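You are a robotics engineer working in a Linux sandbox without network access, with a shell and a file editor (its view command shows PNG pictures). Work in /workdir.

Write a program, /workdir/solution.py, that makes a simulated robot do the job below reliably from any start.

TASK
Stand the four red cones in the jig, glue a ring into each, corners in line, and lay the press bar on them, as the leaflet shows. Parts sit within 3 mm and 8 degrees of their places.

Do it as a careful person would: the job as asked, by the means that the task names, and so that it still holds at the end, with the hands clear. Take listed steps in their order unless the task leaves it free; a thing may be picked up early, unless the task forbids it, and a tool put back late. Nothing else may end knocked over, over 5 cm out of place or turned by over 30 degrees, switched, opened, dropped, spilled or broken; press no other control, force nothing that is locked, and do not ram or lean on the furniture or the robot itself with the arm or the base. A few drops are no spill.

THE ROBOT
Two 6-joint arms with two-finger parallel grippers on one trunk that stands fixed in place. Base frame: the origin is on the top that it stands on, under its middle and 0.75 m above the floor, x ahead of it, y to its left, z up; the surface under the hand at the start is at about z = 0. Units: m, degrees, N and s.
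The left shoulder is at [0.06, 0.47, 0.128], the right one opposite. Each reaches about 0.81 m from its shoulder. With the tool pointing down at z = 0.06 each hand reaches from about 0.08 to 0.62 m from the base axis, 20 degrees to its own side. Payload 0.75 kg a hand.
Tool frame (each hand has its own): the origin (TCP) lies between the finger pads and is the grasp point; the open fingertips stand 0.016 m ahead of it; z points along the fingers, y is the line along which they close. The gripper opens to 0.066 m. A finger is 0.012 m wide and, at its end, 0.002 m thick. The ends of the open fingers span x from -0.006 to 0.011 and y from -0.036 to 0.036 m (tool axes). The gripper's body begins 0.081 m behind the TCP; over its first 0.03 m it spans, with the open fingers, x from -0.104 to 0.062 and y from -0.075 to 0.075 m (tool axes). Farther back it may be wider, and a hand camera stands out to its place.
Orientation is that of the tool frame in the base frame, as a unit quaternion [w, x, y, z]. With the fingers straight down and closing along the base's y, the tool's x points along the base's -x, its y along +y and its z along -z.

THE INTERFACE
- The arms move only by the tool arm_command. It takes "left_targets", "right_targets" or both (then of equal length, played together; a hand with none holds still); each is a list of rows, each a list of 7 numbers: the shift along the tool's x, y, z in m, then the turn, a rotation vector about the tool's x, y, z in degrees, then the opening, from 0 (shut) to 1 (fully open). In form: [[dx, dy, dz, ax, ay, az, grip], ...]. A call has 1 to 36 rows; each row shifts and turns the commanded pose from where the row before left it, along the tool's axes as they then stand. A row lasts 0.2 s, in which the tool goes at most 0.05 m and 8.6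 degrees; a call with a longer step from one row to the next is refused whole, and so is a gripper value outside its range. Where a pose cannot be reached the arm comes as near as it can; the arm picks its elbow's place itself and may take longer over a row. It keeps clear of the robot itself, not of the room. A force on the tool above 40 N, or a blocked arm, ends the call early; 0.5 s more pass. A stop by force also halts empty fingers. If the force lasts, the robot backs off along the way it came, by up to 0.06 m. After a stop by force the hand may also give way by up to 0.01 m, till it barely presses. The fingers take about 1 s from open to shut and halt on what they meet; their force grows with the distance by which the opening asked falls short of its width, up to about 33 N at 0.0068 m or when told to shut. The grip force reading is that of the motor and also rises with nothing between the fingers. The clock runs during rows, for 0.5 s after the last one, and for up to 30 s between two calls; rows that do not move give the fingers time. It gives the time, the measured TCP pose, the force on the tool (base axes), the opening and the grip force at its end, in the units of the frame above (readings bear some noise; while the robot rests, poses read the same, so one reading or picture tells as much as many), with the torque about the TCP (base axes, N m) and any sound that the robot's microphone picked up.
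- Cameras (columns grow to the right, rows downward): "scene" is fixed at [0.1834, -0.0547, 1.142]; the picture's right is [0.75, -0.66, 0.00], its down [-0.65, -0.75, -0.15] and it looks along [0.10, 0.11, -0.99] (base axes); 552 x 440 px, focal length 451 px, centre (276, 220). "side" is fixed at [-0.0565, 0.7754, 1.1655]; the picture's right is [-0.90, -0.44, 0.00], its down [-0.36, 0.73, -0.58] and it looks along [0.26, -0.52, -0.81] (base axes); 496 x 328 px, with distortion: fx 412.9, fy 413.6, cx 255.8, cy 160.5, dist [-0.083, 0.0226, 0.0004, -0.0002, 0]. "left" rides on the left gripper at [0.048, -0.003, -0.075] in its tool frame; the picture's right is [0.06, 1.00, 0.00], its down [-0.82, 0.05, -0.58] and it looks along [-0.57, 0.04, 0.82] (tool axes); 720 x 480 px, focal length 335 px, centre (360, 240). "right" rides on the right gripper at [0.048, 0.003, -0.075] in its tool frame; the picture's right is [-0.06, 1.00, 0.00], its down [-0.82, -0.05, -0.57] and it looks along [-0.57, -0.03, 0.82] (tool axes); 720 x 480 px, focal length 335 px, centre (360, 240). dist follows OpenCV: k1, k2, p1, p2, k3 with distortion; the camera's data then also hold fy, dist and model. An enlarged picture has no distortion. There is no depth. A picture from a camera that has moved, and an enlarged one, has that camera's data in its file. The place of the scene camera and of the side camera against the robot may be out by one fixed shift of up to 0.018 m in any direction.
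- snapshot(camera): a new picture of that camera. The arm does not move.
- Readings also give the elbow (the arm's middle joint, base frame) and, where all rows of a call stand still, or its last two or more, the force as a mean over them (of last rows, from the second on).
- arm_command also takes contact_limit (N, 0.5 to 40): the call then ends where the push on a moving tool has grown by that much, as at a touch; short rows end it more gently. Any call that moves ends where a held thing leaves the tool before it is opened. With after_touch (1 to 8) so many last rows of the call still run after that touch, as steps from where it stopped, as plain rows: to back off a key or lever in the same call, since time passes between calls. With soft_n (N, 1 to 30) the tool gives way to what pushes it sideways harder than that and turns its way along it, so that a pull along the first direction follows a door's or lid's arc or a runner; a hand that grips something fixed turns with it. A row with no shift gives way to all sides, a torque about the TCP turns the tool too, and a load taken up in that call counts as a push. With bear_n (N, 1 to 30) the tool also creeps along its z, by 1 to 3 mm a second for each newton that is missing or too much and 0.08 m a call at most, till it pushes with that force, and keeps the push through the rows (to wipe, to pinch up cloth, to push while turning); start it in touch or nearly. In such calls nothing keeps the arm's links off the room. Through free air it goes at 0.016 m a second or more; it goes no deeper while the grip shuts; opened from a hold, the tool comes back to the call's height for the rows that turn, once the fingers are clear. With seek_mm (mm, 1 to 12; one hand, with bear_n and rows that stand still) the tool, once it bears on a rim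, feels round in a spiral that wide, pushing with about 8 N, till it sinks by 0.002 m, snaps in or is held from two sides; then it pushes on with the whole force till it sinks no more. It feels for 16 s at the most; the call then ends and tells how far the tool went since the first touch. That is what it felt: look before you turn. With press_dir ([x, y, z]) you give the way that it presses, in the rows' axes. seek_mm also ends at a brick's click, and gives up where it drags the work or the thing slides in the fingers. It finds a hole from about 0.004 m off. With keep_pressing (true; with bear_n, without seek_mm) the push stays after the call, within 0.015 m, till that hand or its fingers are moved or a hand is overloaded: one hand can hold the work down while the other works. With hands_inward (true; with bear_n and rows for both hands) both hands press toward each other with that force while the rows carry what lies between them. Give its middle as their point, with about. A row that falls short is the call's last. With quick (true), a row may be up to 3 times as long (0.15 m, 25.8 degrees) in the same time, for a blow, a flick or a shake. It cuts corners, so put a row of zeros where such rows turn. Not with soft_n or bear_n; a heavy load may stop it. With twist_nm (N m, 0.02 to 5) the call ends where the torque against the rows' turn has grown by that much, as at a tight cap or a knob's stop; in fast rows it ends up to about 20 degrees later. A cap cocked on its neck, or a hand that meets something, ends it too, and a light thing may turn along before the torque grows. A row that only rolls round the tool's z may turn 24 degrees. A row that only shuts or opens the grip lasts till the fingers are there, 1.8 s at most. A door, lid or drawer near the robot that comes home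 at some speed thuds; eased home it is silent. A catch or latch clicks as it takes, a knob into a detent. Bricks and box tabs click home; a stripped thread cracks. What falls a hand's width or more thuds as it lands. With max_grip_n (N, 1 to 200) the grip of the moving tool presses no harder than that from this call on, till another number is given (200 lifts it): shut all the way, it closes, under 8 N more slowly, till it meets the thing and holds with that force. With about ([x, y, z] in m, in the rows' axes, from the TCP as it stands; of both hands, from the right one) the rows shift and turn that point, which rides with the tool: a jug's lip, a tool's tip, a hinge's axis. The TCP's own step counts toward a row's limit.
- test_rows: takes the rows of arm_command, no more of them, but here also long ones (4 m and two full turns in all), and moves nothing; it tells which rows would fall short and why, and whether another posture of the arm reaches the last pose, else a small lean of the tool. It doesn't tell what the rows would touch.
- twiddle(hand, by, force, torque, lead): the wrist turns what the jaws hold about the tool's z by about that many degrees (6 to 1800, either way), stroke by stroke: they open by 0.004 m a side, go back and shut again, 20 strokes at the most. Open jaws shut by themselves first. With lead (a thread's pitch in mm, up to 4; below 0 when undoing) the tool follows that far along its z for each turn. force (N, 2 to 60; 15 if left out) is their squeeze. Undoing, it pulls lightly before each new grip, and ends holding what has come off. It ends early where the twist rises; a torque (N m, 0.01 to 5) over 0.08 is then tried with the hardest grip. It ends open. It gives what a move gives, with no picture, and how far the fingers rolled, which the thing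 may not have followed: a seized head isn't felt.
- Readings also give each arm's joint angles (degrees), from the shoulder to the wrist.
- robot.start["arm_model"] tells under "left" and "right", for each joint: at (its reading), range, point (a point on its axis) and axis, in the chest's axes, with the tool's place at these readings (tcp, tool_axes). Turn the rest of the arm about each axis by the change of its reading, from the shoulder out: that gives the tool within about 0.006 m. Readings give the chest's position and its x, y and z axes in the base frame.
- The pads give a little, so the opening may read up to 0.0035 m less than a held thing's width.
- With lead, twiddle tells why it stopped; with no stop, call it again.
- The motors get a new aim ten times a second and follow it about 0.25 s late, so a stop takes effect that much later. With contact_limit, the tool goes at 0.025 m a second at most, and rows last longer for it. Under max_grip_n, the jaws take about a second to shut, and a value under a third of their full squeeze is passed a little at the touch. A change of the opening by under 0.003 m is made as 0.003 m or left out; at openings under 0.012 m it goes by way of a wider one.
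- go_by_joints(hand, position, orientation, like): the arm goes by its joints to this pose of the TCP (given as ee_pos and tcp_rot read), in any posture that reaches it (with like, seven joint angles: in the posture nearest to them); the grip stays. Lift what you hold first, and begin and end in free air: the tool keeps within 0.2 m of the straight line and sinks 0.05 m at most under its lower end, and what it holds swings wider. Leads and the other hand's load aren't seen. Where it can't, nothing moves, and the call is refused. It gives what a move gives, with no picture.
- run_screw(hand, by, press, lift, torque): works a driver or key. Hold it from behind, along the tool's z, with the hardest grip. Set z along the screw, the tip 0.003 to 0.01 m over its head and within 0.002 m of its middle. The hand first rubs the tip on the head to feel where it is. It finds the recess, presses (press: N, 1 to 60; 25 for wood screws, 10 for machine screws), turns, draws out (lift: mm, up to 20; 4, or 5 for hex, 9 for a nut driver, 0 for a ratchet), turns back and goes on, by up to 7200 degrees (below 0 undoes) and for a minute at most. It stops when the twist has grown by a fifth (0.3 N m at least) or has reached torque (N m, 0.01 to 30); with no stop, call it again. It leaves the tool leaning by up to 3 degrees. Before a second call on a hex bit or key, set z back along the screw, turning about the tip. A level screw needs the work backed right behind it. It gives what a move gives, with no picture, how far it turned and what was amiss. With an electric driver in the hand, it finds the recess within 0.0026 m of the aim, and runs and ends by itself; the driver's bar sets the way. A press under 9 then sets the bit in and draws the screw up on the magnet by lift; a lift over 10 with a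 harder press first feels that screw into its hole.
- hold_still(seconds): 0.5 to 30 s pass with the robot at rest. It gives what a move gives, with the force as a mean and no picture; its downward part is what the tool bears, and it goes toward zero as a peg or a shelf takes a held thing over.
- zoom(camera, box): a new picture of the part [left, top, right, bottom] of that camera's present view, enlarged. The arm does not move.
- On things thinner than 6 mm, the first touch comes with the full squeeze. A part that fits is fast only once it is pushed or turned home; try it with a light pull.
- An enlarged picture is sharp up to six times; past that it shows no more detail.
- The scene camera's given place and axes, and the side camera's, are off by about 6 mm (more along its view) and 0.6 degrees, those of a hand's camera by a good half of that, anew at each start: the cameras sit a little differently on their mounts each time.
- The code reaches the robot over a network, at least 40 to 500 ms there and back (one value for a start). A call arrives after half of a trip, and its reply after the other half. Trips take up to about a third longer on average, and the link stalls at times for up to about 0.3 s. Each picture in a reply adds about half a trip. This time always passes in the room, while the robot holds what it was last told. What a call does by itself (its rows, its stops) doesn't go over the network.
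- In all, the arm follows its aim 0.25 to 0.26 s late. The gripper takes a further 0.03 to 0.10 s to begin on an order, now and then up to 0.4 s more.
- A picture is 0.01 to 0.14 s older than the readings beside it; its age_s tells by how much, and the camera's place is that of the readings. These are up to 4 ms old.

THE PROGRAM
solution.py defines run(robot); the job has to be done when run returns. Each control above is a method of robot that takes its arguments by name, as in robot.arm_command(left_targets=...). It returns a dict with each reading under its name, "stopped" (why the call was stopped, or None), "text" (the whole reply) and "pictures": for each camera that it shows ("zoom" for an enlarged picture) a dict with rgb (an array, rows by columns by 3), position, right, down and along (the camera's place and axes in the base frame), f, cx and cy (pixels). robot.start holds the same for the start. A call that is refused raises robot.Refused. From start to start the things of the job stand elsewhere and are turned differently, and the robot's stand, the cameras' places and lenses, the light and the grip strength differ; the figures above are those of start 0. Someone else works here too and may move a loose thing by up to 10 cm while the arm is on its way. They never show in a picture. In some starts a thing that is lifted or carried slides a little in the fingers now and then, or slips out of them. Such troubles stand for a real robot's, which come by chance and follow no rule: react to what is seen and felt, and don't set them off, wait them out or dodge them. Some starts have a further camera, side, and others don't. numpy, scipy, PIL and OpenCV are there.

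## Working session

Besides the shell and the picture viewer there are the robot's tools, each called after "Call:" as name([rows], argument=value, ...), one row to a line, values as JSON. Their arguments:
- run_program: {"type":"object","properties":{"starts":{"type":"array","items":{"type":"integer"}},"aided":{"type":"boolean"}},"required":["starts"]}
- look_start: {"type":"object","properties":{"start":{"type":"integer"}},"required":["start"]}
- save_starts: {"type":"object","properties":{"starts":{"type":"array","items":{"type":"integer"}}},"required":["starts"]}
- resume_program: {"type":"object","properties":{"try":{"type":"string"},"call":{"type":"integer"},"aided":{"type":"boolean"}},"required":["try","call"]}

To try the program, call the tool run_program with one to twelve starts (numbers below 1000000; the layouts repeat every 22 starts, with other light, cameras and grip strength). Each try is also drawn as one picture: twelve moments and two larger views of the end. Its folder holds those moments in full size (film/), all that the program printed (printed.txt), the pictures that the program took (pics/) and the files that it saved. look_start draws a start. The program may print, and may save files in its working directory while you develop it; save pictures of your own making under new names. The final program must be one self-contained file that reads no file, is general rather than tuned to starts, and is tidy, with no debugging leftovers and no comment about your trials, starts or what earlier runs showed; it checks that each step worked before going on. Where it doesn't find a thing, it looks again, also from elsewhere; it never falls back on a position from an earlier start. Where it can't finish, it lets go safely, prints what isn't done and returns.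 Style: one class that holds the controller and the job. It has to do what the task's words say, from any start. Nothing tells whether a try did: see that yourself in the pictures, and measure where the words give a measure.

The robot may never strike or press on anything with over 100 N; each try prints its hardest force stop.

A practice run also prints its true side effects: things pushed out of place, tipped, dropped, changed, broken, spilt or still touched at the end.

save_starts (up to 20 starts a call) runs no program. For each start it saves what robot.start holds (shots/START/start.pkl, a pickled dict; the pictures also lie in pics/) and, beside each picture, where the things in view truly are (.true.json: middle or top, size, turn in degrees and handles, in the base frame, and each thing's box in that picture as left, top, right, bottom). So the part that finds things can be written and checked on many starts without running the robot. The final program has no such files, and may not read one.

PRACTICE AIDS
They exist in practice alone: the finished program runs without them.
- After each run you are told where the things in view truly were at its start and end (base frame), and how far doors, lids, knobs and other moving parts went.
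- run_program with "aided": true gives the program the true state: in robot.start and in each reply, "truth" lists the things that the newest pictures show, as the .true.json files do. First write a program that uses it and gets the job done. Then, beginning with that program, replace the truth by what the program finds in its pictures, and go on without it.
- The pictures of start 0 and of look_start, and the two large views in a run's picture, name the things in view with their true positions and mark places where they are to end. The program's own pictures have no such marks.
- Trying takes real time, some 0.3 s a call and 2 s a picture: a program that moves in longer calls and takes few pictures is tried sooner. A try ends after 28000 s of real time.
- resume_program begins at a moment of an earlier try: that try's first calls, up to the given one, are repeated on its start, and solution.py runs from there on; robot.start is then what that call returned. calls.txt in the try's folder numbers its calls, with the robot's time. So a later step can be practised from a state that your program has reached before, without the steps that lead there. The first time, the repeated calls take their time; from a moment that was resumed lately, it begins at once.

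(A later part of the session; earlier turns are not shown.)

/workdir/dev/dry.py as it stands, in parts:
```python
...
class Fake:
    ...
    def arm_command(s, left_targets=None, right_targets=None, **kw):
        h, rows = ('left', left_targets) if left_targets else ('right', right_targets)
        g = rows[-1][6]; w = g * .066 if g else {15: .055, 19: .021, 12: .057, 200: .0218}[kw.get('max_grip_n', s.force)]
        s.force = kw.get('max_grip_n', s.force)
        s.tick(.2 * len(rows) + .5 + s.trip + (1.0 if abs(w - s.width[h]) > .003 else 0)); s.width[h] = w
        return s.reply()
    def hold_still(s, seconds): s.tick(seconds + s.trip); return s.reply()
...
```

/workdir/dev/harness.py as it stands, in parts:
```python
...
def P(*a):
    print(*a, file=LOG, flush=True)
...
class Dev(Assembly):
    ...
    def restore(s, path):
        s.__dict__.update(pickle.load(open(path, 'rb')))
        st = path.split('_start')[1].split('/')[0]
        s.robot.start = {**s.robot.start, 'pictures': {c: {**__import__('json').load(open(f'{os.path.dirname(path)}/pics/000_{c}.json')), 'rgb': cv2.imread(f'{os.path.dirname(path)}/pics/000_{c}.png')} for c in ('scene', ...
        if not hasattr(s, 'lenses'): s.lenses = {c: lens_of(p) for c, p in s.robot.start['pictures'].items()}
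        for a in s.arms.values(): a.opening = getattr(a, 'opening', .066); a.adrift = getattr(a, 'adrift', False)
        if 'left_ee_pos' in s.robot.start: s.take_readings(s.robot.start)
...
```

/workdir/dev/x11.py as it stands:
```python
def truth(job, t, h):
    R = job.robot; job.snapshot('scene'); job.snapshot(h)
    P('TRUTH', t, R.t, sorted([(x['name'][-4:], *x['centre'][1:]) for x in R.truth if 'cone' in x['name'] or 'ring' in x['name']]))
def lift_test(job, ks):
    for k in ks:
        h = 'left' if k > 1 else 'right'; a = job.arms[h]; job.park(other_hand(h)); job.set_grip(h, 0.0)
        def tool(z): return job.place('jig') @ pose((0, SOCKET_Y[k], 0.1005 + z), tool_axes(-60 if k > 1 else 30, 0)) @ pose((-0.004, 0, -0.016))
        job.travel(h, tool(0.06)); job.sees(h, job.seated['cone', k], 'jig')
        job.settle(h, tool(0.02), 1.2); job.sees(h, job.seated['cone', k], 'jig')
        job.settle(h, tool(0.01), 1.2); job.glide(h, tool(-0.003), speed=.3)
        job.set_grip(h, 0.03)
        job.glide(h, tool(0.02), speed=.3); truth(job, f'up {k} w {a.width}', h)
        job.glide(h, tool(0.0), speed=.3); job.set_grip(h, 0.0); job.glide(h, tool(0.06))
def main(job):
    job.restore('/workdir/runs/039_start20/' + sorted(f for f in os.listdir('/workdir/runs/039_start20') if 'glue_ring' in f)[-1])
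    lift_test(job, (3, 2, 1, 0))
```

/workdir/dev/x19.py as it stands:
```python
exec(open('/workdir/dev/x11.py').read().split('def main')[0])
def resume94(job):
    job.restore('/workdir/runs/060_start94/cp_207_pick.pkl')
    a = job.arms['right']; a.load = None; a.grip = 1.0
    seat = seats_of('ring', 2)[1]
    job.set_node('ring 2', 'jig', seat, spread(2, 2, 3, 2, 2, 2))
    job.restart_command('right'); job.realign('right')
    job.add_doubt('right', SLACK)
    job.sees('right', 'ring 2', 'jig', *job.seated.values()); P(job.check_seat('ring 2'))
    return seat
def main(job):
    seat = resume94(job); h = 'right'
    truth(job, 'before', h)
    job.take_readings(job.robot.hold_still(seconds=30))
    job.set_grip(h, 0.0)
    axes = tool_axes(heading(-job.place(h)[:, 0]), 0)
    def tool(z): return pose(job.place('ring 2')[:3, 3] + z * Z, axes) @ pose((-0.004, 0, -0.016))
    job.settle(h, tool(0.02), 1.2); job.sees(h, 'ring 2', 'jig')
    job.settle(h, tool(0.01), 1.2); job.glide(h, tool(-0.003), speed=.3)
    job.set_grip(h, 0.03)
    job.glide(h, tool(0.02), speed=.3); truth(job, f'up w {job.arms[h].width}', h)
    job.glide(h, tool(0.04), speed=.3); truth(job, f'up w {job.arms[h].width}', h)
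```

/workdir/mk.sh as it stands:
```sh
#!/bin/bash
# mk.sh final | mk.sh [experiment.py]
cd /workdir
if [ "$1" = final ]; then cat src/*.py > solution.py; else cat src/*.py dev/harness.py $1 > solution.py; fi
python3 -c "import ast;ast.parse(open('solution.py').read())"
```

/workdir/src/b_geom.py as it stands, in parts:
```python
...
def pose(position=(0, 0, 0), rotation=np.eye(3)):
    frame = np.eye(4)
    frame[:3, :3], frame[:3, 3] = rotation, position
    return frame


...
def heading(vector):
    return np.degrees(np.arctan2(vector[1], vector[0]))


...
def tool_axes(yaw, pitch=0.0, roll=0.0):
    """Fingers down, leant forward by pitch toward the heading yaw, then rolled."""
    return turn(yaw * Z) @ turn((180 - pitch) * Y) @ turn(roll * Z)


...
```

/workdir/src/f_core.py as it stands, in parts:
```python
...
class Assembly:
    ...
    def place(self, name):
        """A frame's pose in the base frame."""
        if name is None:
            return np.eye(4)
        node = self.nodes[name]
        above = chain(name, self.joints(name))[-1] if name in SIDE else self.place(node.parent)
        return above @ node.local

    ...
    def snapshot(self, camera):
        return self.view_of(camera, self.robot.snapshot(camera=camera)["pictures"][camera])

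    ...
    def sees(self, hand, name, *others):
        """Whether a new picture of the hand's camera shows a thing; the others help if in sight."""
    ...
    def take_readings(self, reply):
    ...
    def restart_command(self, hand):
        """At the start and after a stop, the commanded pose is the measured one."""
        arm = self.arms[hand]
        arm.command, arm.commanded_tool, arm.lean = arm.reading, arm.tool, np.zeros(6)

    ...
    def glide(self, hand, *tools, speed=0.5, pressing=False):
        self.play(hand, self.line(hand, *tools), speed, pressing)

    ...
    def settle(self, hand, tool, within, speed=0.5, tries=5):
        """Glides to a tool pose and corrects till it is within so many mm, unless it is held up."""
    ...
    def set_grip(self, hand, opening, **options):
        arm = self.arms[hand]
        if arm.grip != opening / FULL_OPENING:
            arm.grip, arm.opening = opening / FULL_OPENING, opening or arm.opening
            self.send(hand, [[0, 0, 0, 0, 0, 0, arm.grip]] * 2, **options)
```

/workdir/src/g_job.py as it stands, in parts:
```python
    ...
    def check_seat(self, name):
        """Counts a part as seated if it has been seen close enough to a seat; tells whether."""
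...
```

```bash
cd /workdir && cat > dev/x20.py <<'EOF'
exec(open('/workdir/dev/x19.py').read().split('def main(job):\n    seat')[0])
def full(job, t):
    R = job.robot; job.snapshot('scene')
    P('FULL', t, R.t, [(x['name'], x['centre'], x['yaw'], x['tilt']) for x in R.truth if ('cone' in x['name'] or 'ring' in x['name']) and abs(x['centre'][1] + .03) < .03])
def main(job):
    seat = resume94(job); h = 'right'
    job.set_grip(h, 0.0)
    axes = tool_axes(heading(-job.place(h)[:, 0]), 0)
    def tool(F, z): return pose(F[:3, 3] + z * Z, axes) @ pose((-0.004, 0, -0.016))
    job.settle(h, tool(job.place('ring 2'), 0.012), 2, tries=2); job.sees(h, 'ring 2', 'jig')
    job.glide(h, tool(job.place('ring 2'), -0.003), speed=.3)
    full(job, 'in')
    S = job.place('jig') @ seat
    job.settle(h, tool(S, -0.002), 1.5, speed=.3, tries=2)
    full(job, 'dragged')
    job.glide(h, tool(S, 0.05))
    job.sees(h, 'ring 2', 'jig'); job.check_seat('ring 2')
    full(job, 'out')
    job.take_readings(job.robot.hold_still(seconds=30))
    lift_test(job, (2,))
EOF
./mk.sh dev/x20.py
```

```text
(no output)
```

Call:
resume_program(try="060_start94", call=215, aided=true)

```text
start 94: the program ran to its end; ended at 513 s after 17 calls; force stops 0; side effects: none; picture: runs/062_start94/film.png
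truly, at the start (base frame, m): red cone middle [0.27, 0.234, 0.018], turned 95.0 degrees; cream ring middle [0.082, -0.274, 0.008], turned -137.0 degrees; red cone middle [0.27, 0.346, 0.018], turned 86.0 degrees; cream ring middle [0.525, -0.454, 0.008], turned 98.0 degrees; red cone middle [0.4, 0.236, 0.018], turned 84.0 degrees; cream ring middle [0.346, -0.396, 0.008], turned 36.0 degrees; red cone middle [0.4, 0.344, 0.018], turned 93.0 degrees; cream ring middle [0.182, -0.186, 0.008], turned -79.0 degrees; press bar middle [0.428, -0.056, 0.024], turned -94.0 degrees; brown roof middle [0.323, 0.706, 0.05], turned -60.0 degrees; gel glue bottle middle [0.538, -0.293, 0.054], turned -105.0 degrees; grey battlement middle [0.228, 0.725, 0.029], turned -90.0 degrees
truly, at the end (base frame, m): red cone middle [0.283, -0.03, 0.067], turned -30.0 degrees; cream ring middle [0.082, -0.274, 0.008], turned -137.0 degrees; red cone middle [0.283, -0.13, 0.067], turned -30.0 degrees; cream ring middle [0.283, 0.071, 0.109], turned 150.0 degrees; red cone middle [0.283, 0.07, 0.067], turned 90.0 degrees; cream ring middle [0.286, -0.027, 0.112], turned 88.0 degrees; red cone middle [0.283, -0.23, 0.067], turned 31.0 degrees; cream ring middle [0.182, -0.186, 0.008], turned -79.0 degrees; press bar middle [0.428, -0.056, 0.024], turned -94.0 degrees; brown roof middle [0.323, 0.706, 0.05], turned -60.0 degrees; grey battlement middle [0.228, 0.725, 0.029], turned -90.0 degrees
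Traceback (most recent call last):
  File "solution.py", line 2235, in run
    try: main(job)
         ~~~~^^^^^
  File "solution.py", line 2258, in main
    lift_test(job, (2,))
    ~~~~~~~~~^^^^^^^^^^^
  File "<string>", line 8, in lift_test
  File "solution.py", line 1475, in travel
    raise RuntimeError(f"the {hand} arm can't reach there")
RuntimeError: the left arm can't reach there
```

```bash
cd /workdir && ./lg 062_start94 260
```

```text
[2 453s] fit right jig sh 0.83 n 86 odd 1 d [-0.1 -0.1 -0.1 1.4 -1.4 0.7] local 
[2 453s] fit right cone 4 sh 0.74 n 77 odd 10 d [0.1 -0.5 0. -1.4 -0.4 -0.5] local [0.1 -0.2 -120.1 -0.1 50.1 116.4] truth err [4.73 2.36 0.22] yaw -30.0 tilt 0 
[2 453s] fit right cone 3 sh 0.66 n 54 odd 2 d [0. -0. -0. 0.1 0.1 0.5] local [-0.2 -0. -0.1 -0.2 150.7 116.3] truth err [3.51 2.82 0.39] yaw 90.0 tilt 0 
[2 453s] fit right ring 1 sh 0.80 n 53 odd 3 d [0. -0.1 -0. 0.2 0.1 1.2] local [-0. 0. 60. -0. 150.3 100.8] truth err [3.58 1.47 0.4] yaw 150.0 tilt 2 
[2 453s] fit right ring 2 sh 0.80 n 107 odd 20 d [-1.1 -6.5 -1.9 4.9 -0.8 2.9] local [2.4 -6.4 58. 3.1 53.9 103.3] truth err [4.06 2.4 -0.44] yaw 88.0 tilt 11 
[2 453s] SEAT ring 2 [-1.1 -6.4 -1.9 4.9 -0.7 2.8] False
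False
[3 460s] grip right 0.0 {} 0.0 0.1
[4 463s] r q [63. 31. 64. -0. 86. -28.] dq [3.8 13. -13. -8.3 10.2 5.3] e [-0.03 0.17 0.75 0.04 -0.34 -0.13] flip [0 0 0 0 0 0] mm [-0.7 -1.6 -5.4] w 0.0
[5 464s] r q [63. 32. 62. -0. 86. -28.] dq [0. -0.2 -0.7 0. 0.3 0.1] e [-0.01 0.45 -0.73 -0.07 0.61 0.01] flip [0 -1 0 0 0 0] mm [0.6 0.5 -0.2] w 0.0
[6 464s] fit right ring 2 sh 0.89 n 101 odd 2 d [-0.6 -0.3 -0.7 -0.4 -1. -0.6] local [2. -6.8 57.4 3.2 53.8 103.3] truth err [4.09 2.35 -0.49] yaw 88.0 tilt 11 
[7 466s] r q [63. 31. 65. -0. 83. -28.] dq [-0.1 -0.2 3.3 0. -3.5 0.] e [0.09 -0.26 -0.46 0.05 0.1 0.02] flip [-1 0 1 0 -1 0] mm [-0.1 1.8 4.6] w 0.0
FULL in 465.9 [('red cone', [0.283, -0.03, 0.067], -30.0, 1), ('cream ring', [0.286, -0.026, 0.112], 88.0, 10)]
[9 468s] r q [63. 30. 68. -0. 81. -28.] dq [0. -0.8 2.6 -0. -1.2 0.1] e [-0.12 -0.53 0.17 -0.05 -0.95 -0.15] flip [0 0 0 0 0 0] mm [2.3 1.9 3.8] w 0.0
[10 469s] r q [63. 30. 67. -0. 82. -28.] dq [0.1 0.5 -0.2 0.1 1. 0.1] e [-0.08 -0.22 -0.36 -0.14 -0.23 -0.1] flip [1 1 -1 0 1 0] mm [2.1 1.5 3.8] w 0.0
FULL dragged 469.1 [('red cone', [0.283, -0.03, 0.067], -30.0, 1), ('cream ring', [0.286, -0.028, 0.112], 88.0, 12)]
[12 471s] r q [63. 30. 60. -0. 92. -28.] dq [0.1 -0.5 -8.4 0.1 9.7 0.1] e [-0.07 0.64 1.56 0.06 0.51 -0.1] flip [0 -1 0 1 0 0] mm [-2.8 -6.2 -13.6] w 0.0
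[13 471s] fit right ring 2 sh 0.69 n 54 odd 9 d [-0.1 -0.2 -0.3 1.8 -2.3 0.5] local [2.2 -6.8 57.3 3.3 53.8 103.4] truth err [9.26 11.37 -35.32] yaw 84.0 tilt 11 
[13 471s] SEAT ring 2 [-1.5 -6.7 -2.6 4.9 -1. 2.9] False
FULL out 471.3 [('red cone', [0.278, -0.041, 0.105], -35.0, 3), ('cream ring', [0.28, -0.036, 0.149], 83.0, 10)]
[15 504s] route 42 gap 22 cpu 0.0
[16 508s] r q [-0. -22. 82. 0. 112. -0.] dq [-63.1 -52. 22.4 0. 19.8 27.4] e [-0.15 -0.35 -0.42 0.13 0.13 -0.48] flip [-1 0 1 0 0 0] mm [-1.7 -0.2 3.4] w 0.0
[17 513s] grip left 0.0 {} 0.0 19.3
Traceback (most recent call last):
 File "solution.py", line 2235, in run
 try: main(job)
 ~~~~^^^^^
 File "solution.py", line 2258, in main
 lift_test(job, (2,))
 ~~~~~~~~~^^^^^^^^^^^
 File "<string>", line 8, in lift_test
 File "solution.py", line 1475, in travel
 raise RuntimeError(f"the {hand} arm can't reach there")
RuntimeError: the left arm can't reach there

[17 513s] END cpu 4.264221439
```

```bash
cd /workdir && cat > dev/x21.py <<'EOF'
def full(job, t, y=-0.03):
    R = job.robot; job.snapshot('right')
    P('FULL', t, R.t, [(x['name'], x['centre'], x['yaw'], x['tilt']) for x in R.truth if ('cone' in x['name'] or 'ring' in x['name']) and abs(x['centre'][1] - y) < .03], R.last.get('right_gripper_width'))
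def main(job):
    job.restore('/workdir/runs/060_start94/cp_207_pick.pkl')
    h = 'right'; a = job.arms[h]; a.load = None
    job.restart_command(h)
    full(job, 'held')
    job.set_grip(h, 0.066)
    full(job, 'open')
    job.take_readings(job.robot.hold_still(seconds=2))
    full(job, 'later')
    job.glide(h, job.place(h) @ pose(-0.055 * Z))
    full(job, 'out')
EOF
./mk.sh dev/x21.py
```

```text
(no output)
```

Call:
resume_program(try="060_start94", call=213, aided=true)

```text
start 94: the program ran to its end; ended at 457 s after 7 calls; force stops 0; side effects: none; picture: runs/063_start94/film.png
truly, at the start (base frame, m): red cone middle [0.27, 0.234, 0.018], turned 95.0 degrees; cream ring middle [0.082, -0.274, 0.008], turned -137.0 degrees; red cone middle [0.27, 0.346, 0.018], turned 86.0 degrees; cream ring middle [0.525, -0.454, 0.008], turned 98.0 degrees; red cone middle [0.4, 0.236, 0.018], turned 84.0 degrees; cream ring middle [0.346, -0.396, 0.008], turned 36.0 degrees; red cone middle [0.4, 0.344, 0.018], turned 93.0 degrees; cream ring middle [0.182, -0.186, 0.008], turned -79.0 degrees; press bar middle [0.428, -0.056, 0.024], turned -94.0 degrees; brown roof middle [0.323, 0.706, 0.05], turned -60.0 degrees; gel glue bottle middle [0.538, -0.293, 0.054], turned -105.0 degrees; grey battlement middle [0.228, 0.725, 0.029], turned -90.0 degrees
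truly, at the end (base frame, m): red cone middle [0.283, -0.03, 0.067], turned -30.0 degrees; cream ring middle [0.082, -0.274, 0.008], turned -137.0 degrees; red cone middle [0.283, -0.13, 0.067], turned -30.0 degrees; cream ring middle [0.283, 0.071, 0.109], turned 150.0 degrees; red cone middle [0.283, 0.07, 0.067], turned 90.0 degrees; cream ring middle [0.283, -0.03, 0.109], turned 90.0 degrees; red cone middle [0.283, -0.23, 0.067], turned 31.0 degrees; cream ring middle [0.182, -0.186, 0.008], turned -79.0 degrees; press bar middle [0.428, -0.056, 0.024], turned -94.0 degrees; leaflet middle [0.607, -0.019, 0.133], turned -95.0 degrees; gel glue bottle middle [0.542, -0.292, 0.054], turned -109.0 degrees; brown roof middle [0.323, 0.706, 0.05], turned -60.0 degrees; grey battlement middle [0.228, 0.725, 0.029], turned -90.0 degrees
```

```bash
cd /workdir && ./lg 063_start94 260; ls runs/063_start94/pics
```

```text
FULL held 448.3 [('red cone', [0.283, -0.03, 0.067], -30.0, 0), ('cream ring', [0.283, -0.03, 0.12], 90.0, 1)] None
[2 450s] grip right 0.066 {} 0.066 0.0
FULL open 450.2 [('red cone', [0.283, -0.03, 0.067], -30.0, 0), ('cream ring', [0.283, -0.03, 0.109], 90.0, 1)] None
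FULL later 453.5 [('red cone', [0.283, -0.03, 0.067], -30.0, 0), ('cream ring', [0.283, -0.03, 0.109], 90.0, 1)] None
[6 456s] r q [59. 18. 75. 8. 76. -33.] dq [-0.9 -3.4 -5. -0.2 8.5 0.3] e [0.01 0.83 0.52 -0.11 -0.29 0.25] flip [0 0 0 0 0 0] mm [0.2 -0.3 -10.] w 66.0
FULL out 456.0 [('red cone', [0.283, -0.03, 0.067], -30.0, 0), ('cream ring', [0.283, -0.03, 0.109], 90.0, 1)] None
[7 456s] END cpu 1.084110546
250_right.json
250_right.png
252_right.json
252_right.png
254_right.json
254_right.png
256_right.json
256_right.png
```

```bash
cd /workdir && cat > dev/x21.py <<'EOF'
def full(job, t, y=-0.03):
    R = job.robot; job.snapshot('right')
    P('FULL', t, R.t, [(x['name'], x['centre'], x['yaw'], x['tilt']) for x in R.truth if ('cone' in x['name'] or 'ring' in x['name']) and abs(x['centre'][1] - y) < .03], R.last.get('right_gripper_width'))
def main(job):
    job.restore('/workdir/runs/060_start94/cp_207_pick.pkl')
    h = 'right'; a = job.arms[h]; a.load = None; a.grip = 1.0
    job.restart_command(h)
    full(job, 'open')
    job.take_readings(job.robot.hold_still(seconds=2))
    full(job, 'later')
    job.glide(h, job.place(h) @ pose(-0.055 * Z))
    full(job, 'out')
EOF
./mk.sh dev/x21.py
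```

```text
(no output)
```

Call:
resume_program(try="060_start94", call=214, aided=true)

```text
start 94: the program ran to its end; ended at 456 s after 5 calls; force stops 0; side effects: none; picture: runs/064_start94/film.png
truly, at the start (base frame, m): red cone middle [0.27, 0.234, 0.018], turned 95.0 degrees; cream ring middle [0.082, -0.274, 0.008], turned -137.0 degrees; red cone middle [0.27, 0.346, 0.018], turned 86.0 degrees; cream ring middle [0.525, -0.454, 0.008], turned 98.0 degrees; red cone middle [0.4, 0.236, 0.018], turned 84.0 degrees; cream ring middle [0.346, -0.396, 0.008], turned 36.0 degrees; red cone middle [0.4, 0.344, 0.018], turned 93.0 degrees; cream ring middle [0.182, -0.186, 0.008], turned -79.0 degrees; press bar middle [0.428, -0.056, 0.024], turned -94.0 degrees; brown roof middle [0.323, 0.706, 0.05], turned -60.0 degrees; gel glue bottle middle [0.538, -0.293, 0.054], turned -105.0 degrees; grey battlement middle [0.228, 0.725, 0.029], turned -90.0 degrees
truly, at the end (base frame, m): red cone middle [0.283, -0.03, 0.067], turned -30.0 degrees; cream ring middle [0.082, -0.274, 0.008], turned -137.0 degrees; red cone middle [0.283, -0.13, 0.067], turned -30.0 degrees; cream ring middle [0.283, 0.071, 0.109], turned 150.0 degrees; red cone middle [0.283, 0.07, 0.067], turned 90.0 degrees; cream ring middle [0.286, -0.027, 0.112], turned 88.0 degrees; red cone middle [0.283, -0.23, 0.067], turned 31.0 degrees; cream ring middle [0.182, -0.186, 0.008], turned -79.0 degrees; press bar middle [0.428, -0.056, 0.024], turned -94.0 degrees; leaflet middle [0.607, -0.019, 0.133], turned -95.0 degrees; gel glue bottle middle [0.542, -0.292, 0.054], turned -109.0 degrees; brown roof middle [0.323, 0.706, 0.05], turned -60.0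 degrees; grey battlement middle [0.228, 0.725, 0.029], turned -90.0 degrees
```

```bash
cd /workdir && ./lg 064_start94 260; ls runs/064_start94/pics
```

```text
FULL open 449.8 [('red cone', [0.283, -0.03, 0.067], -30.0, 0), ('cream ring', [0.286, -0.027, 0.112], 88.0, 11)] None
FULL later 453.0 [('red cone', [0.283, -0.03, 0.067], -30.0, 0), ('cream ring', [0.286, -0.027, 0.112], 88.0, 11)] None
[4 456s] r q [59. 18. 76. 8. 76. -33.] dq [-0.9 -3.5 -5. -0.2 8.5 0.3] e [0.09 0.64 0.75 -0.16 -0.55 0.24] flip [0 0 0 0 0 0] mm [-0.3 -0.2 -9.6] w 66.0
FULL out 455.5 [('red cone', [0.283, -0.03, 0.067], -30.0, 0), ('cream ring', [0.286, -0.027, 0.112], 88.0, 11)] None
[5 456s] END cpu 0.830656348
252_right.json
252_right.png
254_right.json
254_right.png
256_right.json
256_right.png
```

```bash
cd /workdir && cat > dev/landstat.py <<'EOF'
import glob, re, sys, numpy as np
rows = []
def nums(s): return [float(x) for x in re.findall(r'-?\d+\.?\d*(?:e-?\d+)?', s)]
for f in sorted(glob.glob('runs/0*_start*/log.txt')):
    if int(f[5:8]) < int(sys.argv[1]): continue
    at = g = None
    for l in open(f):
        if ' grasp ' in l and ' ring ' in l: g = nums(l.split('slant')[1])[0]
        if ' AT ring' in l:
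            b = re.findall(r'\[([^\]]*)\]', l); at = nums(b[1]), nums(b[2]); 
        if 'grip' in l and ' 0.0 ' in l and 'max_grip_n\': 12' in l: w = nums(l.split('}')[1])[0]
        if 'AGE' in l and 'needed 0' in l: armed = True
        if ' SEAT ring' in l and at and globals().get('armed'):
            s = nums(re.findall(r'\[([^\]]*)\]', l)[1]); armed = False
            rows.append((f[5:-8], g, w * 1e3, at[0], at[1], s))
d = np.array([[r[1], r[2], np.hypot(*r[3][:2]), r[3][2], np.hypot(*r[4][:2]), np.hypot(*r[5][:2]), abs(r[5][2]), np.hypot(*r[5][3:5]), r[5][5]] for r in rows])
print(len(d), 'cols slant width off0 h tilt0 | tilt yaw off z')
np.set_printoptions(precision=2, suppress=True, linewidth=200)
print(np.percentile(d, [0, 10, 50, 90, 97, 100], axis=0))
print(np.corrcoef(d.T)[5:, :5])
for k in np.argsort(-d[:, 5] - d[:, 7])[:16]: print(rows[k][0], d[k])
for lo, hi in ((0, 9), (9, 10), (10, 11), (11, 12), (12, 14), (14, 30)):
    m = (d[:, 3] >= lo) & (d[:, 3] < hi)
    if m.any(): print(lo, hi, m.sum(), d[m, 5:].mean(0), np.percentile(d[m, 5:], 90, axis=0))
for s in sorted(set(d[:, 0].round(-1))):
    m = d[:, 0].round(-1) == s; print('slant', s, m.sum(), d[m, 3].mean().round(1), d[m, 5:].mean(0))
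EOF
python3 dev/landstat.py 30
```

```text
Traceback (most recent call last):
  File "/workdir/dev/landstat.py", line 15, in <module>
    rows.append((f[5:-8], g, w * 1e3, at[0], at[1], s))
                             ^
NameError: name 'w' is not defined
```

```bash
cd /workdir && grep -h "grip " runs/060_start94/log.txt | head -20 | tail -8; sed -i "s/if 'grip' in l and ' 0.0 ' in l and/if 'grip' in l and/" dev/landstat.py && python3 dev/landstat.py 30
```

```text
[180 380s] grip right 0 {'max_grip_n': 19} 0.0218 19.2
[198 422s] grip right 0.066 {} 0.066 0.1
[205 435s] grip right 0 {'max_grip_n': 12} 0.0571 10.0
[214 450s] grip right 0.066 {} 0.066 0.0
[234 496s] grip left 0.017 {} 0.017 0.1
[235 501s] grip right 0.017 {} 0.0186 0.1
[240 510s] grip left 0.066 {} 0.066 0.0
[241 512s] grip right 0.066 {} 0.066 0.1
358 cols slant width off0 h tilt0 | tilt yaw off z
[[ 0.   56.2   0.02  2.49  0.01  0.    0.    0.   -0.2 ]
 [ 0.   57.    0.35  7.74  0.09  0.31  0.    0.22  0.7 ]
 [15.   57.1   0.84 10.02  0.23  0.72  0.3   0.6   1.1 ]
 [30.   57.2   1.61 12.17  0.47  1.63  1.2   1.1   1.7 ]
 [42.   57.2   2.12 14.07  0.63  3.33  1.6   1.36  2.1 ]
 [42.   57.3   3.56 20.5   0.96 11.18  6.5   6.35 16.7 ]]
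[[-0.13 -0.22  0.12  0.31  0.3 ]
 [-0.09 -0.09  0.    0.13  0.08]
 [-0.14 -0.1  -0.03  0.15  0.05]
 [-0.2  -0.15  0.09  0.42  0.38]]
060_start94 [15.   57.1   0.28 11.5   0.34 10.36  2.1   6.35  2.5 ]
060_start94 [ 0.   56.2   1.45 20.5   0.72 11.18  2.4   2.25 16.1 ]
060_start94 [ 0.   57.1   1.5  17.33  0.96 10.5   0.2   0.92 16.6 ]
060_start94 [ 0.   57.1   1.21 15.96  0.59  6.2   0.6   1.42 16.1 ]
060_start94 [ 0.   57.1   0.83 16.03  0.62  6.1   0.1   1.26 16.1 ]
060_start94 [ 0.   57.1   2.06 16.84  0.69  5.41  0.3   0.78 16.7 ]
060_start94 [ 0.   57.1   0.97 15.12  0.54  5.68  0.4   0.42 16.5 ]
057_start68 [15.   57.1   1.62  9.36  0.04  5.1   0.7   0.89  0.8 ]
060_start96 [15.   57.    1.48  8.15  0.36  5.04  0.3   0.86  0.8 ]
060_start94 [ 0.   57.1   0.9  16.46  0.77  4.77  0.1   1.   16.3 ]
046_start50 [15.   57.1   1.15 14.73  0.29  0.71  6.5   4.62  1.3 ]
060_start93 [15.   57.    1.99  9.09  0.48  2.88  1.9   1.84  1.4 ]
041_start29 [42.   57.1   1.38  4.33  0.14  3.44  0.8   0.92  1.8 ]
056_start55 [15.   57.1   0.92 11.01  0.36  2.91  0.3   1.04  1.  ]
044_start39 [42.   57.    1.44 10.86  0.07  3.29  0.2   0.36 -0.2 ]
058_start80 [15.   57.1   2.27 10.31  0.63  2.38  0.2   1.14  0.7 ]
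0 9 93 [0.9  0.41 0.57 1.24] [1.66 1.   1.03 1.8 ]
9 10 82 [0.92 0.51 0.63 1.08] [1.52 1.3  1.06 1.6 ]
10 11 86 [0.8  0.52 0.63 1.08] [1.55 1.15 1.1  1.5 ]
11 12 56 [0.99 0.46 0.72 1.14] [1.51 1.4  1.12 1.5 ]
12 14 30 [0.79 0.5  0.55 1.18] [1.52 1.12 0.93 1.71]
14 30 11 [ 4.82  1.03  1.26 10.84] [10.5   2.4   2.25 16.6 ]
slant 0.0 62 10.5 [1.55 0.6  0.84 2.85]
slant 20.0 202 10.0 [0.88 0.49 0.62 1.1 ]
slant 30.0 71 9.8 [0.89 0.44 0.53 1.27]
slant 40.0 23 9.6 [1.01 0.4  0.66 1.13]
```

```bash
cd /workdir && cat > solution.py <<'EOF'
import time, random
def run(robot):
    time.sleep(random.SystemRandom().random() * 0.3)
    robot.arm_command(right_targets=[[0, 0, 0, 0, 0, 0, 1.0]] * 2)
    r = robot.snapshot(camera='right')
    print([(x['centre'], x['yaw'], x['tilt']) for x in r['truth'] if 'ring' in x['name'] and abs(x['centre'][1] + .03) < .03])
EOF
```

```text
(no output)
```

Call:
resume_program(try="060_start94", call=213, aided=true)

```text
start 94: the program ran to its end; ended at 450 s after 2 calls; force stops 0; side effects: jig cone is still touched; picture: runs/065_start94/film.png
truly, at the start (base frame, m): red cone middle [0.27, 0.234, 0.018], turned 95.0 degrees; cream ring middle [0.082, -0.274, 0.008], turned -137.0 degrees; red cone middle [0.27, 0.346, 0.018], turned 86.0 degrees; cream ring middle [0.525, -0.454, 0.008], turned 98.0 degrees; red cone middle [0.4, 0.236, 0.018], turned 84.0 degrees; cream ring middle [0.346, -0.396, 0.008], turned 36.0 degrees; red cone middle [0.4, 0.344, 0.018], turned 93.0 degrees; cream ring middle [0.182, -0.186, 0.008], turned -79.0 degrees; press bar middle [0.428, -0.056, 0.024], turned -94.0 degrees; brown roof middle [0.323, 0.706, 0.05], turned -60.0 degrees; gel glue bottle middle [0.538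, -0.293, 0.054], turned -105.0 degrees; grey battlement middle [0.228, 0.725, 0.029], turned -90.0 degrees
truly, at the end (base frame, m): red cone middle [0.283, -0.03, 0.067], turned -30.0 degrees; cream ring middle [0.082, -0.274, 0.008], turned -137.0 degrees; red cone middle [0.283, -0.13, 0.067], turned -30.0 degrees; cream ring middle [0.283, 0.071, 0.109], turned 150.0 degrees; red cone middle [0.283, 0.07, 0.067], turned 90.0 degrees; cream ring middle [0.286, -0.027, 0.112], turned 88.0 degrees; red cone middle [0.283, -0.23, 0.067], turned 31.0 degrees; cream ring middle [0.182, -0.186, 0.008], turned -79.0 degrees; press bar middle [0.428, -0.056, 0.024], turned -94.0 degrees; leaflet middle [0.607, -0.019, 0.133], turned -95.0 degrees; gel glue bottle middle [0.542, -0.292, 0.054], turned -109.0 degrees; brown roof middle [0.323, 0.706, 0.05], turned -60.0 degrees; grey battlement middle [0.228, 0.725, 0.029], turned -90.0 degrees
[([0.286, -0.027, 0.112], 88.0, 11)]
```

Call:
resume_program(try="060_start94", call=213, aided=true)

```text
start 94: the program ran to its end; ended at 451 s after 2 calls; force stops 0; side effects: jig cone is still touched; picture: runs/066_start94/film.png
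truly, at the start (base frame, m): red cone middle [0.27, 0.234, 0.018], turned 95.0 degrees; cream ring middle [0.082, -0.274, 0.008], turned -137.0 degrees; red cone middle [0.27, 0.346, 0.018], turned 86.0 degrees; cream ring middle [0.525, -0.454, 0.008], turned 98.0 degrees; red cone middle [0.4, 0.236, 0.018], turned 84.0 degrees; cream ring middle [0.346, -0.396, 0.008], turned 36.0 degrees; red cone middle [0.4, 0.344, 0.018], turned 93.0 degrees; cream ring middle [0.182, -0.186, 0.008], turned -79.0 degrees; press bar middle [0.428, -0.056, 0.024], turned -94.0 degrees; brown roof middle [0.323, 0.706, 0.05], turned -60.0 degrees; gel glue bottle middle [0.538, -0.293, 0.054], turned -105.0 degrees; grey battlement middle [0.228, 0.725, 0.029], turned -90.0 degrees
truly, at the end (base frame, m): red cone middle [0.283, -0.03, 0.067], turned -30.0 degrees; cream ring middle [0.082, -0.274, 0.008], turned -137.0 degrees; red cone middle [0.283, -0.13, 0.067], turned -30.0 degrees; cream ring middle [0.283, 0.071, 0.109], turned 150.0 degrees; red cone middle [0.283, 0.07, 0.067], turned 90.0 degrees; cream ring middle [0.283, -0.03, 0.109], turned 90.0 degrees; red cone middle [0.283, -0.23, 0.067], turned 31.0 degrees; cream ring middle [0.182, -0.186, 0.008], turned -79.0 degrees; press bar middle [0.428, -0.056, 0.024], turned -94.0 degrees; leaflet middle [0.607, -0.019, 0.133], turned -95.0 degrees; gel glue bottle middle [0.542, -0.292, 0.054], turned -109.0 degrees; brown roof middle [0.323, 0.706, 0.05], turned -60.0 degrees; grey battlement middle [0.228, 0.725, 0.029], turned -90.0 degrees
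[([0.283, -0.03, 0.109], 90.0, 0)]
```

Call:
resume_program(try="060_start94", call=213, aided=true)

```text
start 94: the program ran to its end; ended at 450 s after 2 calls; force stops 0; side effects: jig cone is still touched; picture: runs/067_start94/film.png
truly, at the start (base frame, m): red cone middle [0.27, 0.234, 0.018], turned 95.0 degrees; cream ring middle [0.082, -0.274, 0.008], turned -137.0 degrees; red cone middle [0.27, 0.346, 0.018], turned 86.0 degrees; cream ring middle [0.525, -0.454, 0.008], turned 98.0 degrees; red cone middle [0.4, 0.236, 0.018], turned 84.0 degrees; cream ring middle [0.346, -0.396, 0.008], turned 36.0 degrees; red cone middle [0.4, 0.344, 0.018], turned 93.0 degrees; cream ring middle [0.182, -0.186, 0.008], turned -79.0 degrees; press bar middle [0.428, -0.056, 0.024], turned -94.0 degrees; brown roof middle [0.323, 0.706, 0.05], turned -60.0 degrees; gel glue bottle middle [0.538, -0.293, 0.054], turned -105.0 degrees; grey battlement middle [0.228, 0.725, 0.029], turned -90.0 degrees
truly, at the end (base frame, m): red cone middle [0.283, -0.03, 0.067], turned -30.0 degrees; cream ring middle [0.082, -0.274, 0.008], turned -137.0 degrees; red cone middle [0.283, -0.13, 0.067], turned -30.0 degrees; cream ring middle [0.283, 0.071, 0.109], turned 150.0 degrees; red cone middle [0.283, 0.07, 0.067], turned 90.0 degrees; cream ring middle [0.286, -0.027, 0.112], turned 88.0 degrees; red cone middle [0.283, -0.23, 0.067], turned 31.0 degrees; cream ring middle [0.182, -0.186, 0.008], turned -79.0 degrees; press bar middle [0.428, -0.056, 0.024], turned -94.0 degrees; leaflet middle [0.607, -0.019, 0.133], turned -95.0 degrees; gel glue bottle middle [0.542, -0.292, 0.054], turned -109.0 degrees; brown roof middle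 [0.323, 0.706, 0.05], turned -60.0 degrees; grey battlement middle [0.228, 0.725, 0.029], turned -90.0 degrees
[([0.286, -0.027, 0.112], 88.0, 11)]
```

Call:
resume_program(try="060_start94", call=213, aided=true)

```text
start 94: the program ran to its end; ended at 450 s after 2 calls; force stops 0; side effects: jig cone is still touched; picture: runs/068_start94/film.png
truly, at the start (base frame, m): red cone middle [0.27, 0.234, 0.018], turned 95.0 degrees; cream ring middle [0.082, -0.274, 0.008], turned -137.0 degrees; red cone middle [0.27, 0.346, 0.018], turned 86.0 degrees; cream ring middle [0.525, -0.454, 0.008], turned 98.0 degrees; red cone middle [0.4, 0.236, 0.018], turned 84.0 degrees; cream ring middle [0.346, -0.396, 0.008], turned 36.0 degrees; red cone middle [0.4, 0.344, 0.018], turned 93.0 degrees; cream ring middle [0.182, -0.186, 0.008], turned -79.0 degrees; press bar middle [0.428, -0.056, 0.024], turned -94.0 degrees; brown roof middle [0.323, 0.706, 0.05], turned -60.0 degrees; gel glue bottle middle [0.538, -0.293, 0.054], turned -105.0 degrees; grey battlement middle [0.228, 0.725, 0.029], turned -90.0 degrees
truly, at the end (base frame, m): red cone middle [0.283, -0.03, 0.067], turned -30.0 degrees; cream ring middle [0.082, -0.274, 0.008], turned -137.0 degrees; red cone middle [0.283, -0.13, 0.067], turned -30.0 degrees; cream ring middle [0.283, 0.071, 0.109], turned 150.0 degrees; red cone middle [0.283, 0.07, 0.067], turned 90.0 degrees; cream ring middle [0.286, -0.027, 0.112], turned 88.0 degrees; red cone middle [0.283, -0.23, 0.067], turned 31.0 degrees; cream ring middle [0.182, -0.186, 0.008], turned -79.0 degrees; press bar middle [0.428, -0.056, 0.024], turned -94.0 degrees; leaflet middle [0.607, -0.019, 0.133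], turned -95.0 degrees; gel glue bottle middle [0.542, -0.292, 0.054], turned -109.0 degrees; brown roof middle [0.323, 0.706, 0.05], turned -60.0 degrees; grey battlement middle [0.228, 0.725, 0.029], turned -90.0 degrees
[([0.286, -0.027, 0.112], 88.0, 11)]
```

Call:
resume_program(try="060_start94", call=213, aided=true)

```text
start 94: the program ran to its end; ended at 450 s after 2 calls; force stops 0; side effects: jig cone is still touched; picture: runs/069_start94/film.png
truly, at the start (base frame, m): red cone middle [0.27, 0.234, 0.018], turned 95.0 degrees; cream ring middle [0.082, -0.274, 0.008], turned -137.0 degrees; red cone middle [0.27, 0.346, 0.018], turned 86.0 degrees; cream ring middle [0.525, -0.454, 0.008], turned 98.0 degrees; red cone middle [0.4, 0.236, 0.018], turned 84.0 degrees; cream ring middle [0.346, -0.396, 0.008], turned 36.0 degrees; red cone middle [0.4, 0.344, 0.018], turned 93.0 degrees; cream ring middle [0.182, -0.186, 0.008], turned -79.0 degrees; press bar middle [0.428, -0.056, 0.024], turned -94.0 degrees; brown roof middle [0.323, 0.706, 0.05], turned -60.0 degrees; gel glue bottle middle [0.538, -0.293, 0.054], turned -105.0 degrees; grey battlement middle [0.228, 0.725, 0.029], turned -90.0 degrees
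truly, at the end (base frame, m): red cone middle [0.283, -0.03, 0.067], turned -30.0 degrees; cream ring middle [0.082, -0.274, 0.008], turned -137.0 degrees; red cone middle [0.283, -0.13, 0.067], turned -30.0 degrees; cream ring middle [0.283, 0.071, 0.109], turned 150.0 degrees; red cone middle [0.283, 0.07, 0.067], turned 90.0 degrees; cream ring middle [0.286, -0.027, 0.112], turned 88.0 degrees; red cone middle [0.283, -0.23, 0.067], turned 31.0 degrees; cream ring middle [0.182, -0.186, 0.008], turned -79.0 degrees; press bar middle [0.428, -0.056, 0.024], turned -94.0 degrees; leaflet middle [0.607, -0.019, 0.133], turned -95.0 degrees; gel glue bottle middle [0.542, -0.292, 0.054], turned -109.0 degrees; brown roof middle [0.323, 0.706, 0.05], turned -60.0 degrees; grey battlement middle [0.228, 0.725, 0.029], turned -90.0 degrees
[([0.286, -0.027, 0.112], 88.0, 11)]
```

```bash
cd /workdir && python3 -c "
import cv2, glob, numpy as np
ims=[cv2.imread(sorted(glob.glob(f'runs/{r}_start94/pics/*right.png'))[k]) for r,k in (('063',0),('065',-1),('066',-1))]
cv2.imwrite('v/a.png', np.hstack([cv2.resize(i[40:340,200:540],None,fx=1.6,fy=1.6,interpolation=cv2.INTER_CUBIC) for i in ims]))"
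cat > solution.py <<'EOF'
import time, random
def run(robot):
    time.sleep(random.SystemRandom().random() * 0.3)
    for w in (0.0605, 0.066):
        q = robot.arm_command(right_targets=[[0, 0, 0, 0, 0, 0, w / 0.066]] * 2)
        r = robot.snapshot(camera='right')
        print(q['right_gripper_width'], [(x['centre'], x['yaw'], x['tilt']) for x in r['truth'] if ('ring' in x['name'] or 'cone' in x['name']) and abs(x['centre'][1] + .03) < .03])
EOF
```

```text
(no output)
```

View /workdir/v/a.png

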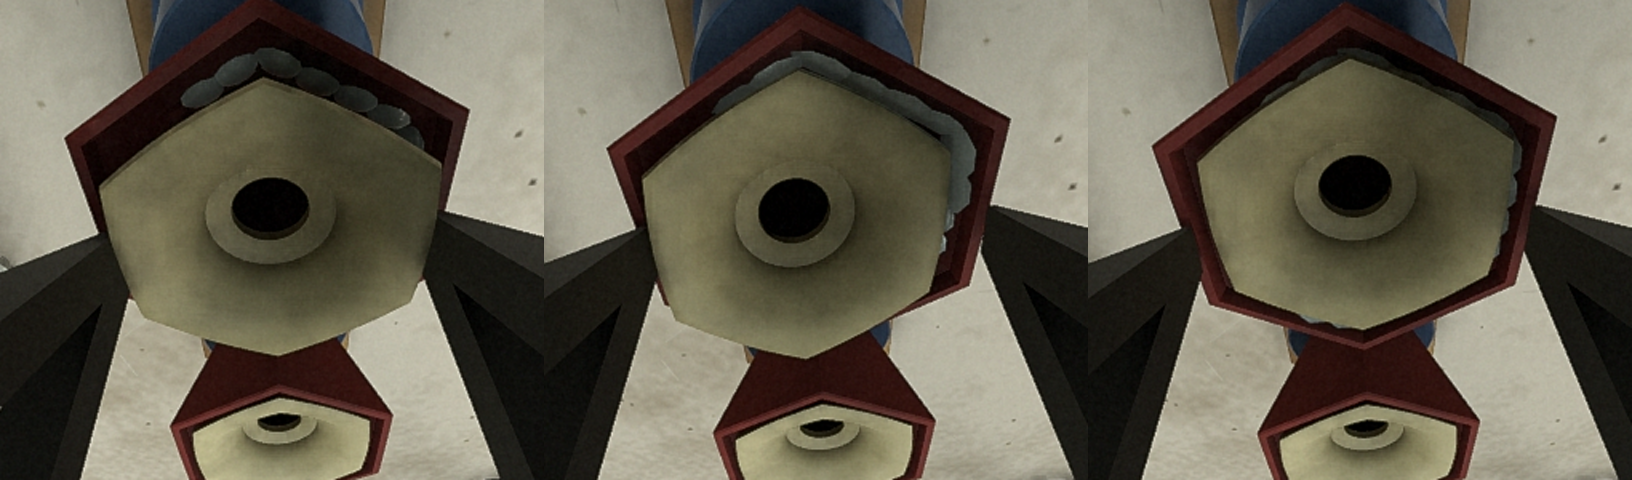

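Call:
resume_program(try="060_start94", call=213, aided=true)

```text
start 94: the program ran to its end; ended at 452 s after 4 calls; force stops 0; side effects: jig cone is still touched; picture: runs/070_start94/film.png
truly, at the start (base frame, m): red cone middle [0.27, 0.234, 0.018], turned 95.0 degrees; cream ring middle [0.082, -0.274, 0.008], turned -137.0 degrees; red cone middle [0.27, 0.346, 0.018], turned 86.0 degrees; cream ring middle [0.525, -0.454, 0.008], turned 98.0 degrees; red cone middle [0.4, 0.236, 0.018], turned 84.0 degrees; cream ring middle [0.346, -0.396, 0.008], turned 36.0 degrees; red cone middle [0.4, 0.344, 0.018], turned 93.0 degrees; cream ring middle [0.182, -0.186, 0.008], turned -79.0 degrees; press bar middle [0.428, -0.056, 0.024], turned -94.0 degrees; brown roof middle [0.323, 0.706, 0.05], turned -60.0 degrees; gel glue bottle middle [0.538, -0.293, 0.054], turned -105.0 degrees; grey battlement middle [0.228, 0.725, 0.029], turned -90.0 degrees
truly, at the end (base frame, m): red cone middle [0.283, -0.03, 0.067], turned -30.0 degrees; cream ring middle [0.082, -0.274, 0.008], turned -137.0 degrees; red cone middle [0.283, -0.13, 0.067], turned -30.0 degrees; cream ring middle [0.283, 0.071, 0.109], turned 150.0 degrees; red cone middle [0.283, 0.07, 0.067], turned 90.0 degrees; cream ring middle [0.286, -0.027, 0.112], turned 88.0 degrees; red cone middle [0.283, -0.23, 0.067], turned 31.0 degrees; cream ring middle [0.182, -0.186, 0.008], turned -79.0 degrees; press bar middle [0.428, -0.056, 0.024], turned -94.0 degrees; leaflet middle [0.607, -0.019, 0.133], turned -95.0 degrees; gel glue bottle middle [0.542, -0.292, 0.054], turned -109.0 degrees; brown roof middle [0.323, 0.706, 0.05], turned -60.0 degrees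; grey battlement middle [0.228, 0.725, 0.029], turned -90.0 degrees
0.0602 [([0.283, -0.03, 0.067], -30.0, 1), ([0.285, -0.028, 0.112], 88.0, 13)]
0.066 [([0.283, -0.03, 0.067], -30.0, 0), ([0.286, -0.027, 0.112], 88.0, 12)]
```

Call:
resume_program(try="060_start94", call=213, aided=true)

```text
start 94: the program ran to its end; ended at 452 s after 4 calls; force stops 0; side effects: jig cone is still touched; picture: runs/071_start94/film.png
truly, at the start (base frame, m): red cone middle [0.27, 0.234, 0.018], turned 95.0 degrees; cream ring middle [0.082, -0.274, 0.008], turned -137.0 degrees; red cone middle [0.27, 0.346, 0.018], turned 86.0 degrees; cream ring middle [0.525, -0.454, 0.008], turned 98.0 degrees; red cone middle [0.4, 0.236, 0.018], turned 84.0 degrees; cream ring middle [0.346, -0.396, 0.008], turned 36.0 degrees; red cone middle [0.4, 0.344, 0.018], turned 93.0 degrees; cream ring middle [0.182, -0.186, 0.008], turned -79.0 degrees; press bar middle [0.428, -0.056, 0.024], turned -94.0 degrees; brown roof middle [0.323, 0.706, 0.05], turned -60.0 degrees; gel glue bottle middle [0.538, -0.293, 0.054], turned -105.0 degrees; grey battlement middle [0.228, 0.725, 0.029], turned -90.0 degrees
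truly, at the end (base frame, m): red cone middle [0.283, -0.03, 0.067], turned -30.0 degrees; cream ring middle [0.082, -0.274, 0.008], turned -137.0 degrees; red cone middle [0.283, -0.13, 0.067], turned -30.0 degrees; cream ring middle [0.283, 0.071, 0.109], turned 150.0 degrees; red cone middle [0.283, 0.07, 0.067], turned 90.0 degrees; cream ring middle [0.284, -0.028, 0.111], turned 90.0 degrees; red cone middle [0.283, -0.23, 0.067], turned 31.0 degrees; cream ring middle [0.182, -0.186, 0.008], turned -79.0 degrees; press bar middle [0.428, -0.056, 0.024], turned -94.0 degrees; leaflet middle [0.607, -0.019, 0.133], turned -95.0 degrees; gel glue bottle middle [0.542, -0.292, 0.054], turned -109.0 degrees; brown roof middle [0.323, 0.706, 0.05], turned -60.0 degrees; grey battlement middle [0.228, 0.725, 0.029], turned -90.0 degrees
0.0601 [([0.283, -0.03, 0.067], -30.0, 0), ([0.284, -0.028, 0.111], 90.0, 8)]
0.066 [([0.283, -0.03, 0.067], -30.0, 0), ([0.284, -0.028, 0.111], 90.0, 8)]
```

Call:
resume_program(try="060_start94", call=213, aided=true)

```text
start 94: the program ran to its end; ended at 452 s after 4 calls; force stops 0; side effects: jig cone is still touched; picture: runs/072_start94/film.png
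truly, at the start (base frame, m): red cone middle [0.27, 0.234, 0.018], turned 95.0 degrees; cream ring middle [0.082, -0.274, 0.008], turned -137.0 degrees; red cone middle [0.27, 0.346, 0.018], turned 86.0 degrees; cream ring middle [0.525, -0.454, 0.008], turned 98.0 degrees; red cone middle [0.4, 0.236, 0.018], turned 84.0 degrees; cream ring middle [0.346, -0.396, 0.008], turned 36.0 degrees; red cone middle [0.4, 0.344, 0.018], turned 93.0 degrees; cream ring middle [0.182, -0.186, 0.008], turned -79.0 degrees; press bar middle [0.428, -0.056, 0.024], turned -94.0 degrees; brown roof middle [0.323, 0.706, 0.05], turned -60.0 degrees; gel glue bottle middle [0.538, -0.293, 0.054], turned -105.0 degrees; grey battlement middle [0.228, 0.725, 0.029], turned -90.0 degrees
truly, at the end (base frame, m): red cone middle [0.283, -0.03, 0.067], turned -30.0 degrees; cream ring middle [0.082, -0.274, 0.008], turned -137.0 degrees; red cone middle [0.283, -0.13, 0.067], turned -30.0 degrees; cream ring middle [0.283, 0.071, 0.109], turned 150.0 degrees; red cone middle [0.283, 0.07, 0.067], turned 90.0 degrees; cream ring middle [0.283, -0.03, 0.109], turned 90.0 degrees; red cone middle [0.283, -0.23, 0.067], turned 31.0 degrees; cream ring middle [0.182, -0.186, 0.008], turned -79.0 degrees; press bar middle [0.428, -0.056, 0.024], turned -94.0 degrees; leaflet middle [0.607, -0.019, 0.133], turned -95.0 degrees; gel glue bottle middle [0.542, -0.292, 0.054], turned -109.0 degrees; brown roof middle [0.323, 0.706, 0.05], turned -60.0 degrees; grey battlement middle [0.228, 0.725, 0.029], turned -90.0 degrees
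0.0601 [([0.283, -0.03, 0.067], -30.0, 0), ([0.283, -0.03, 0.109], 90.0, 0)]
0.066 [([0.283, -0.03, 0.067], -30.0, 0), ([0.283, -0.03, 0.109], 90.0, 0)]
```

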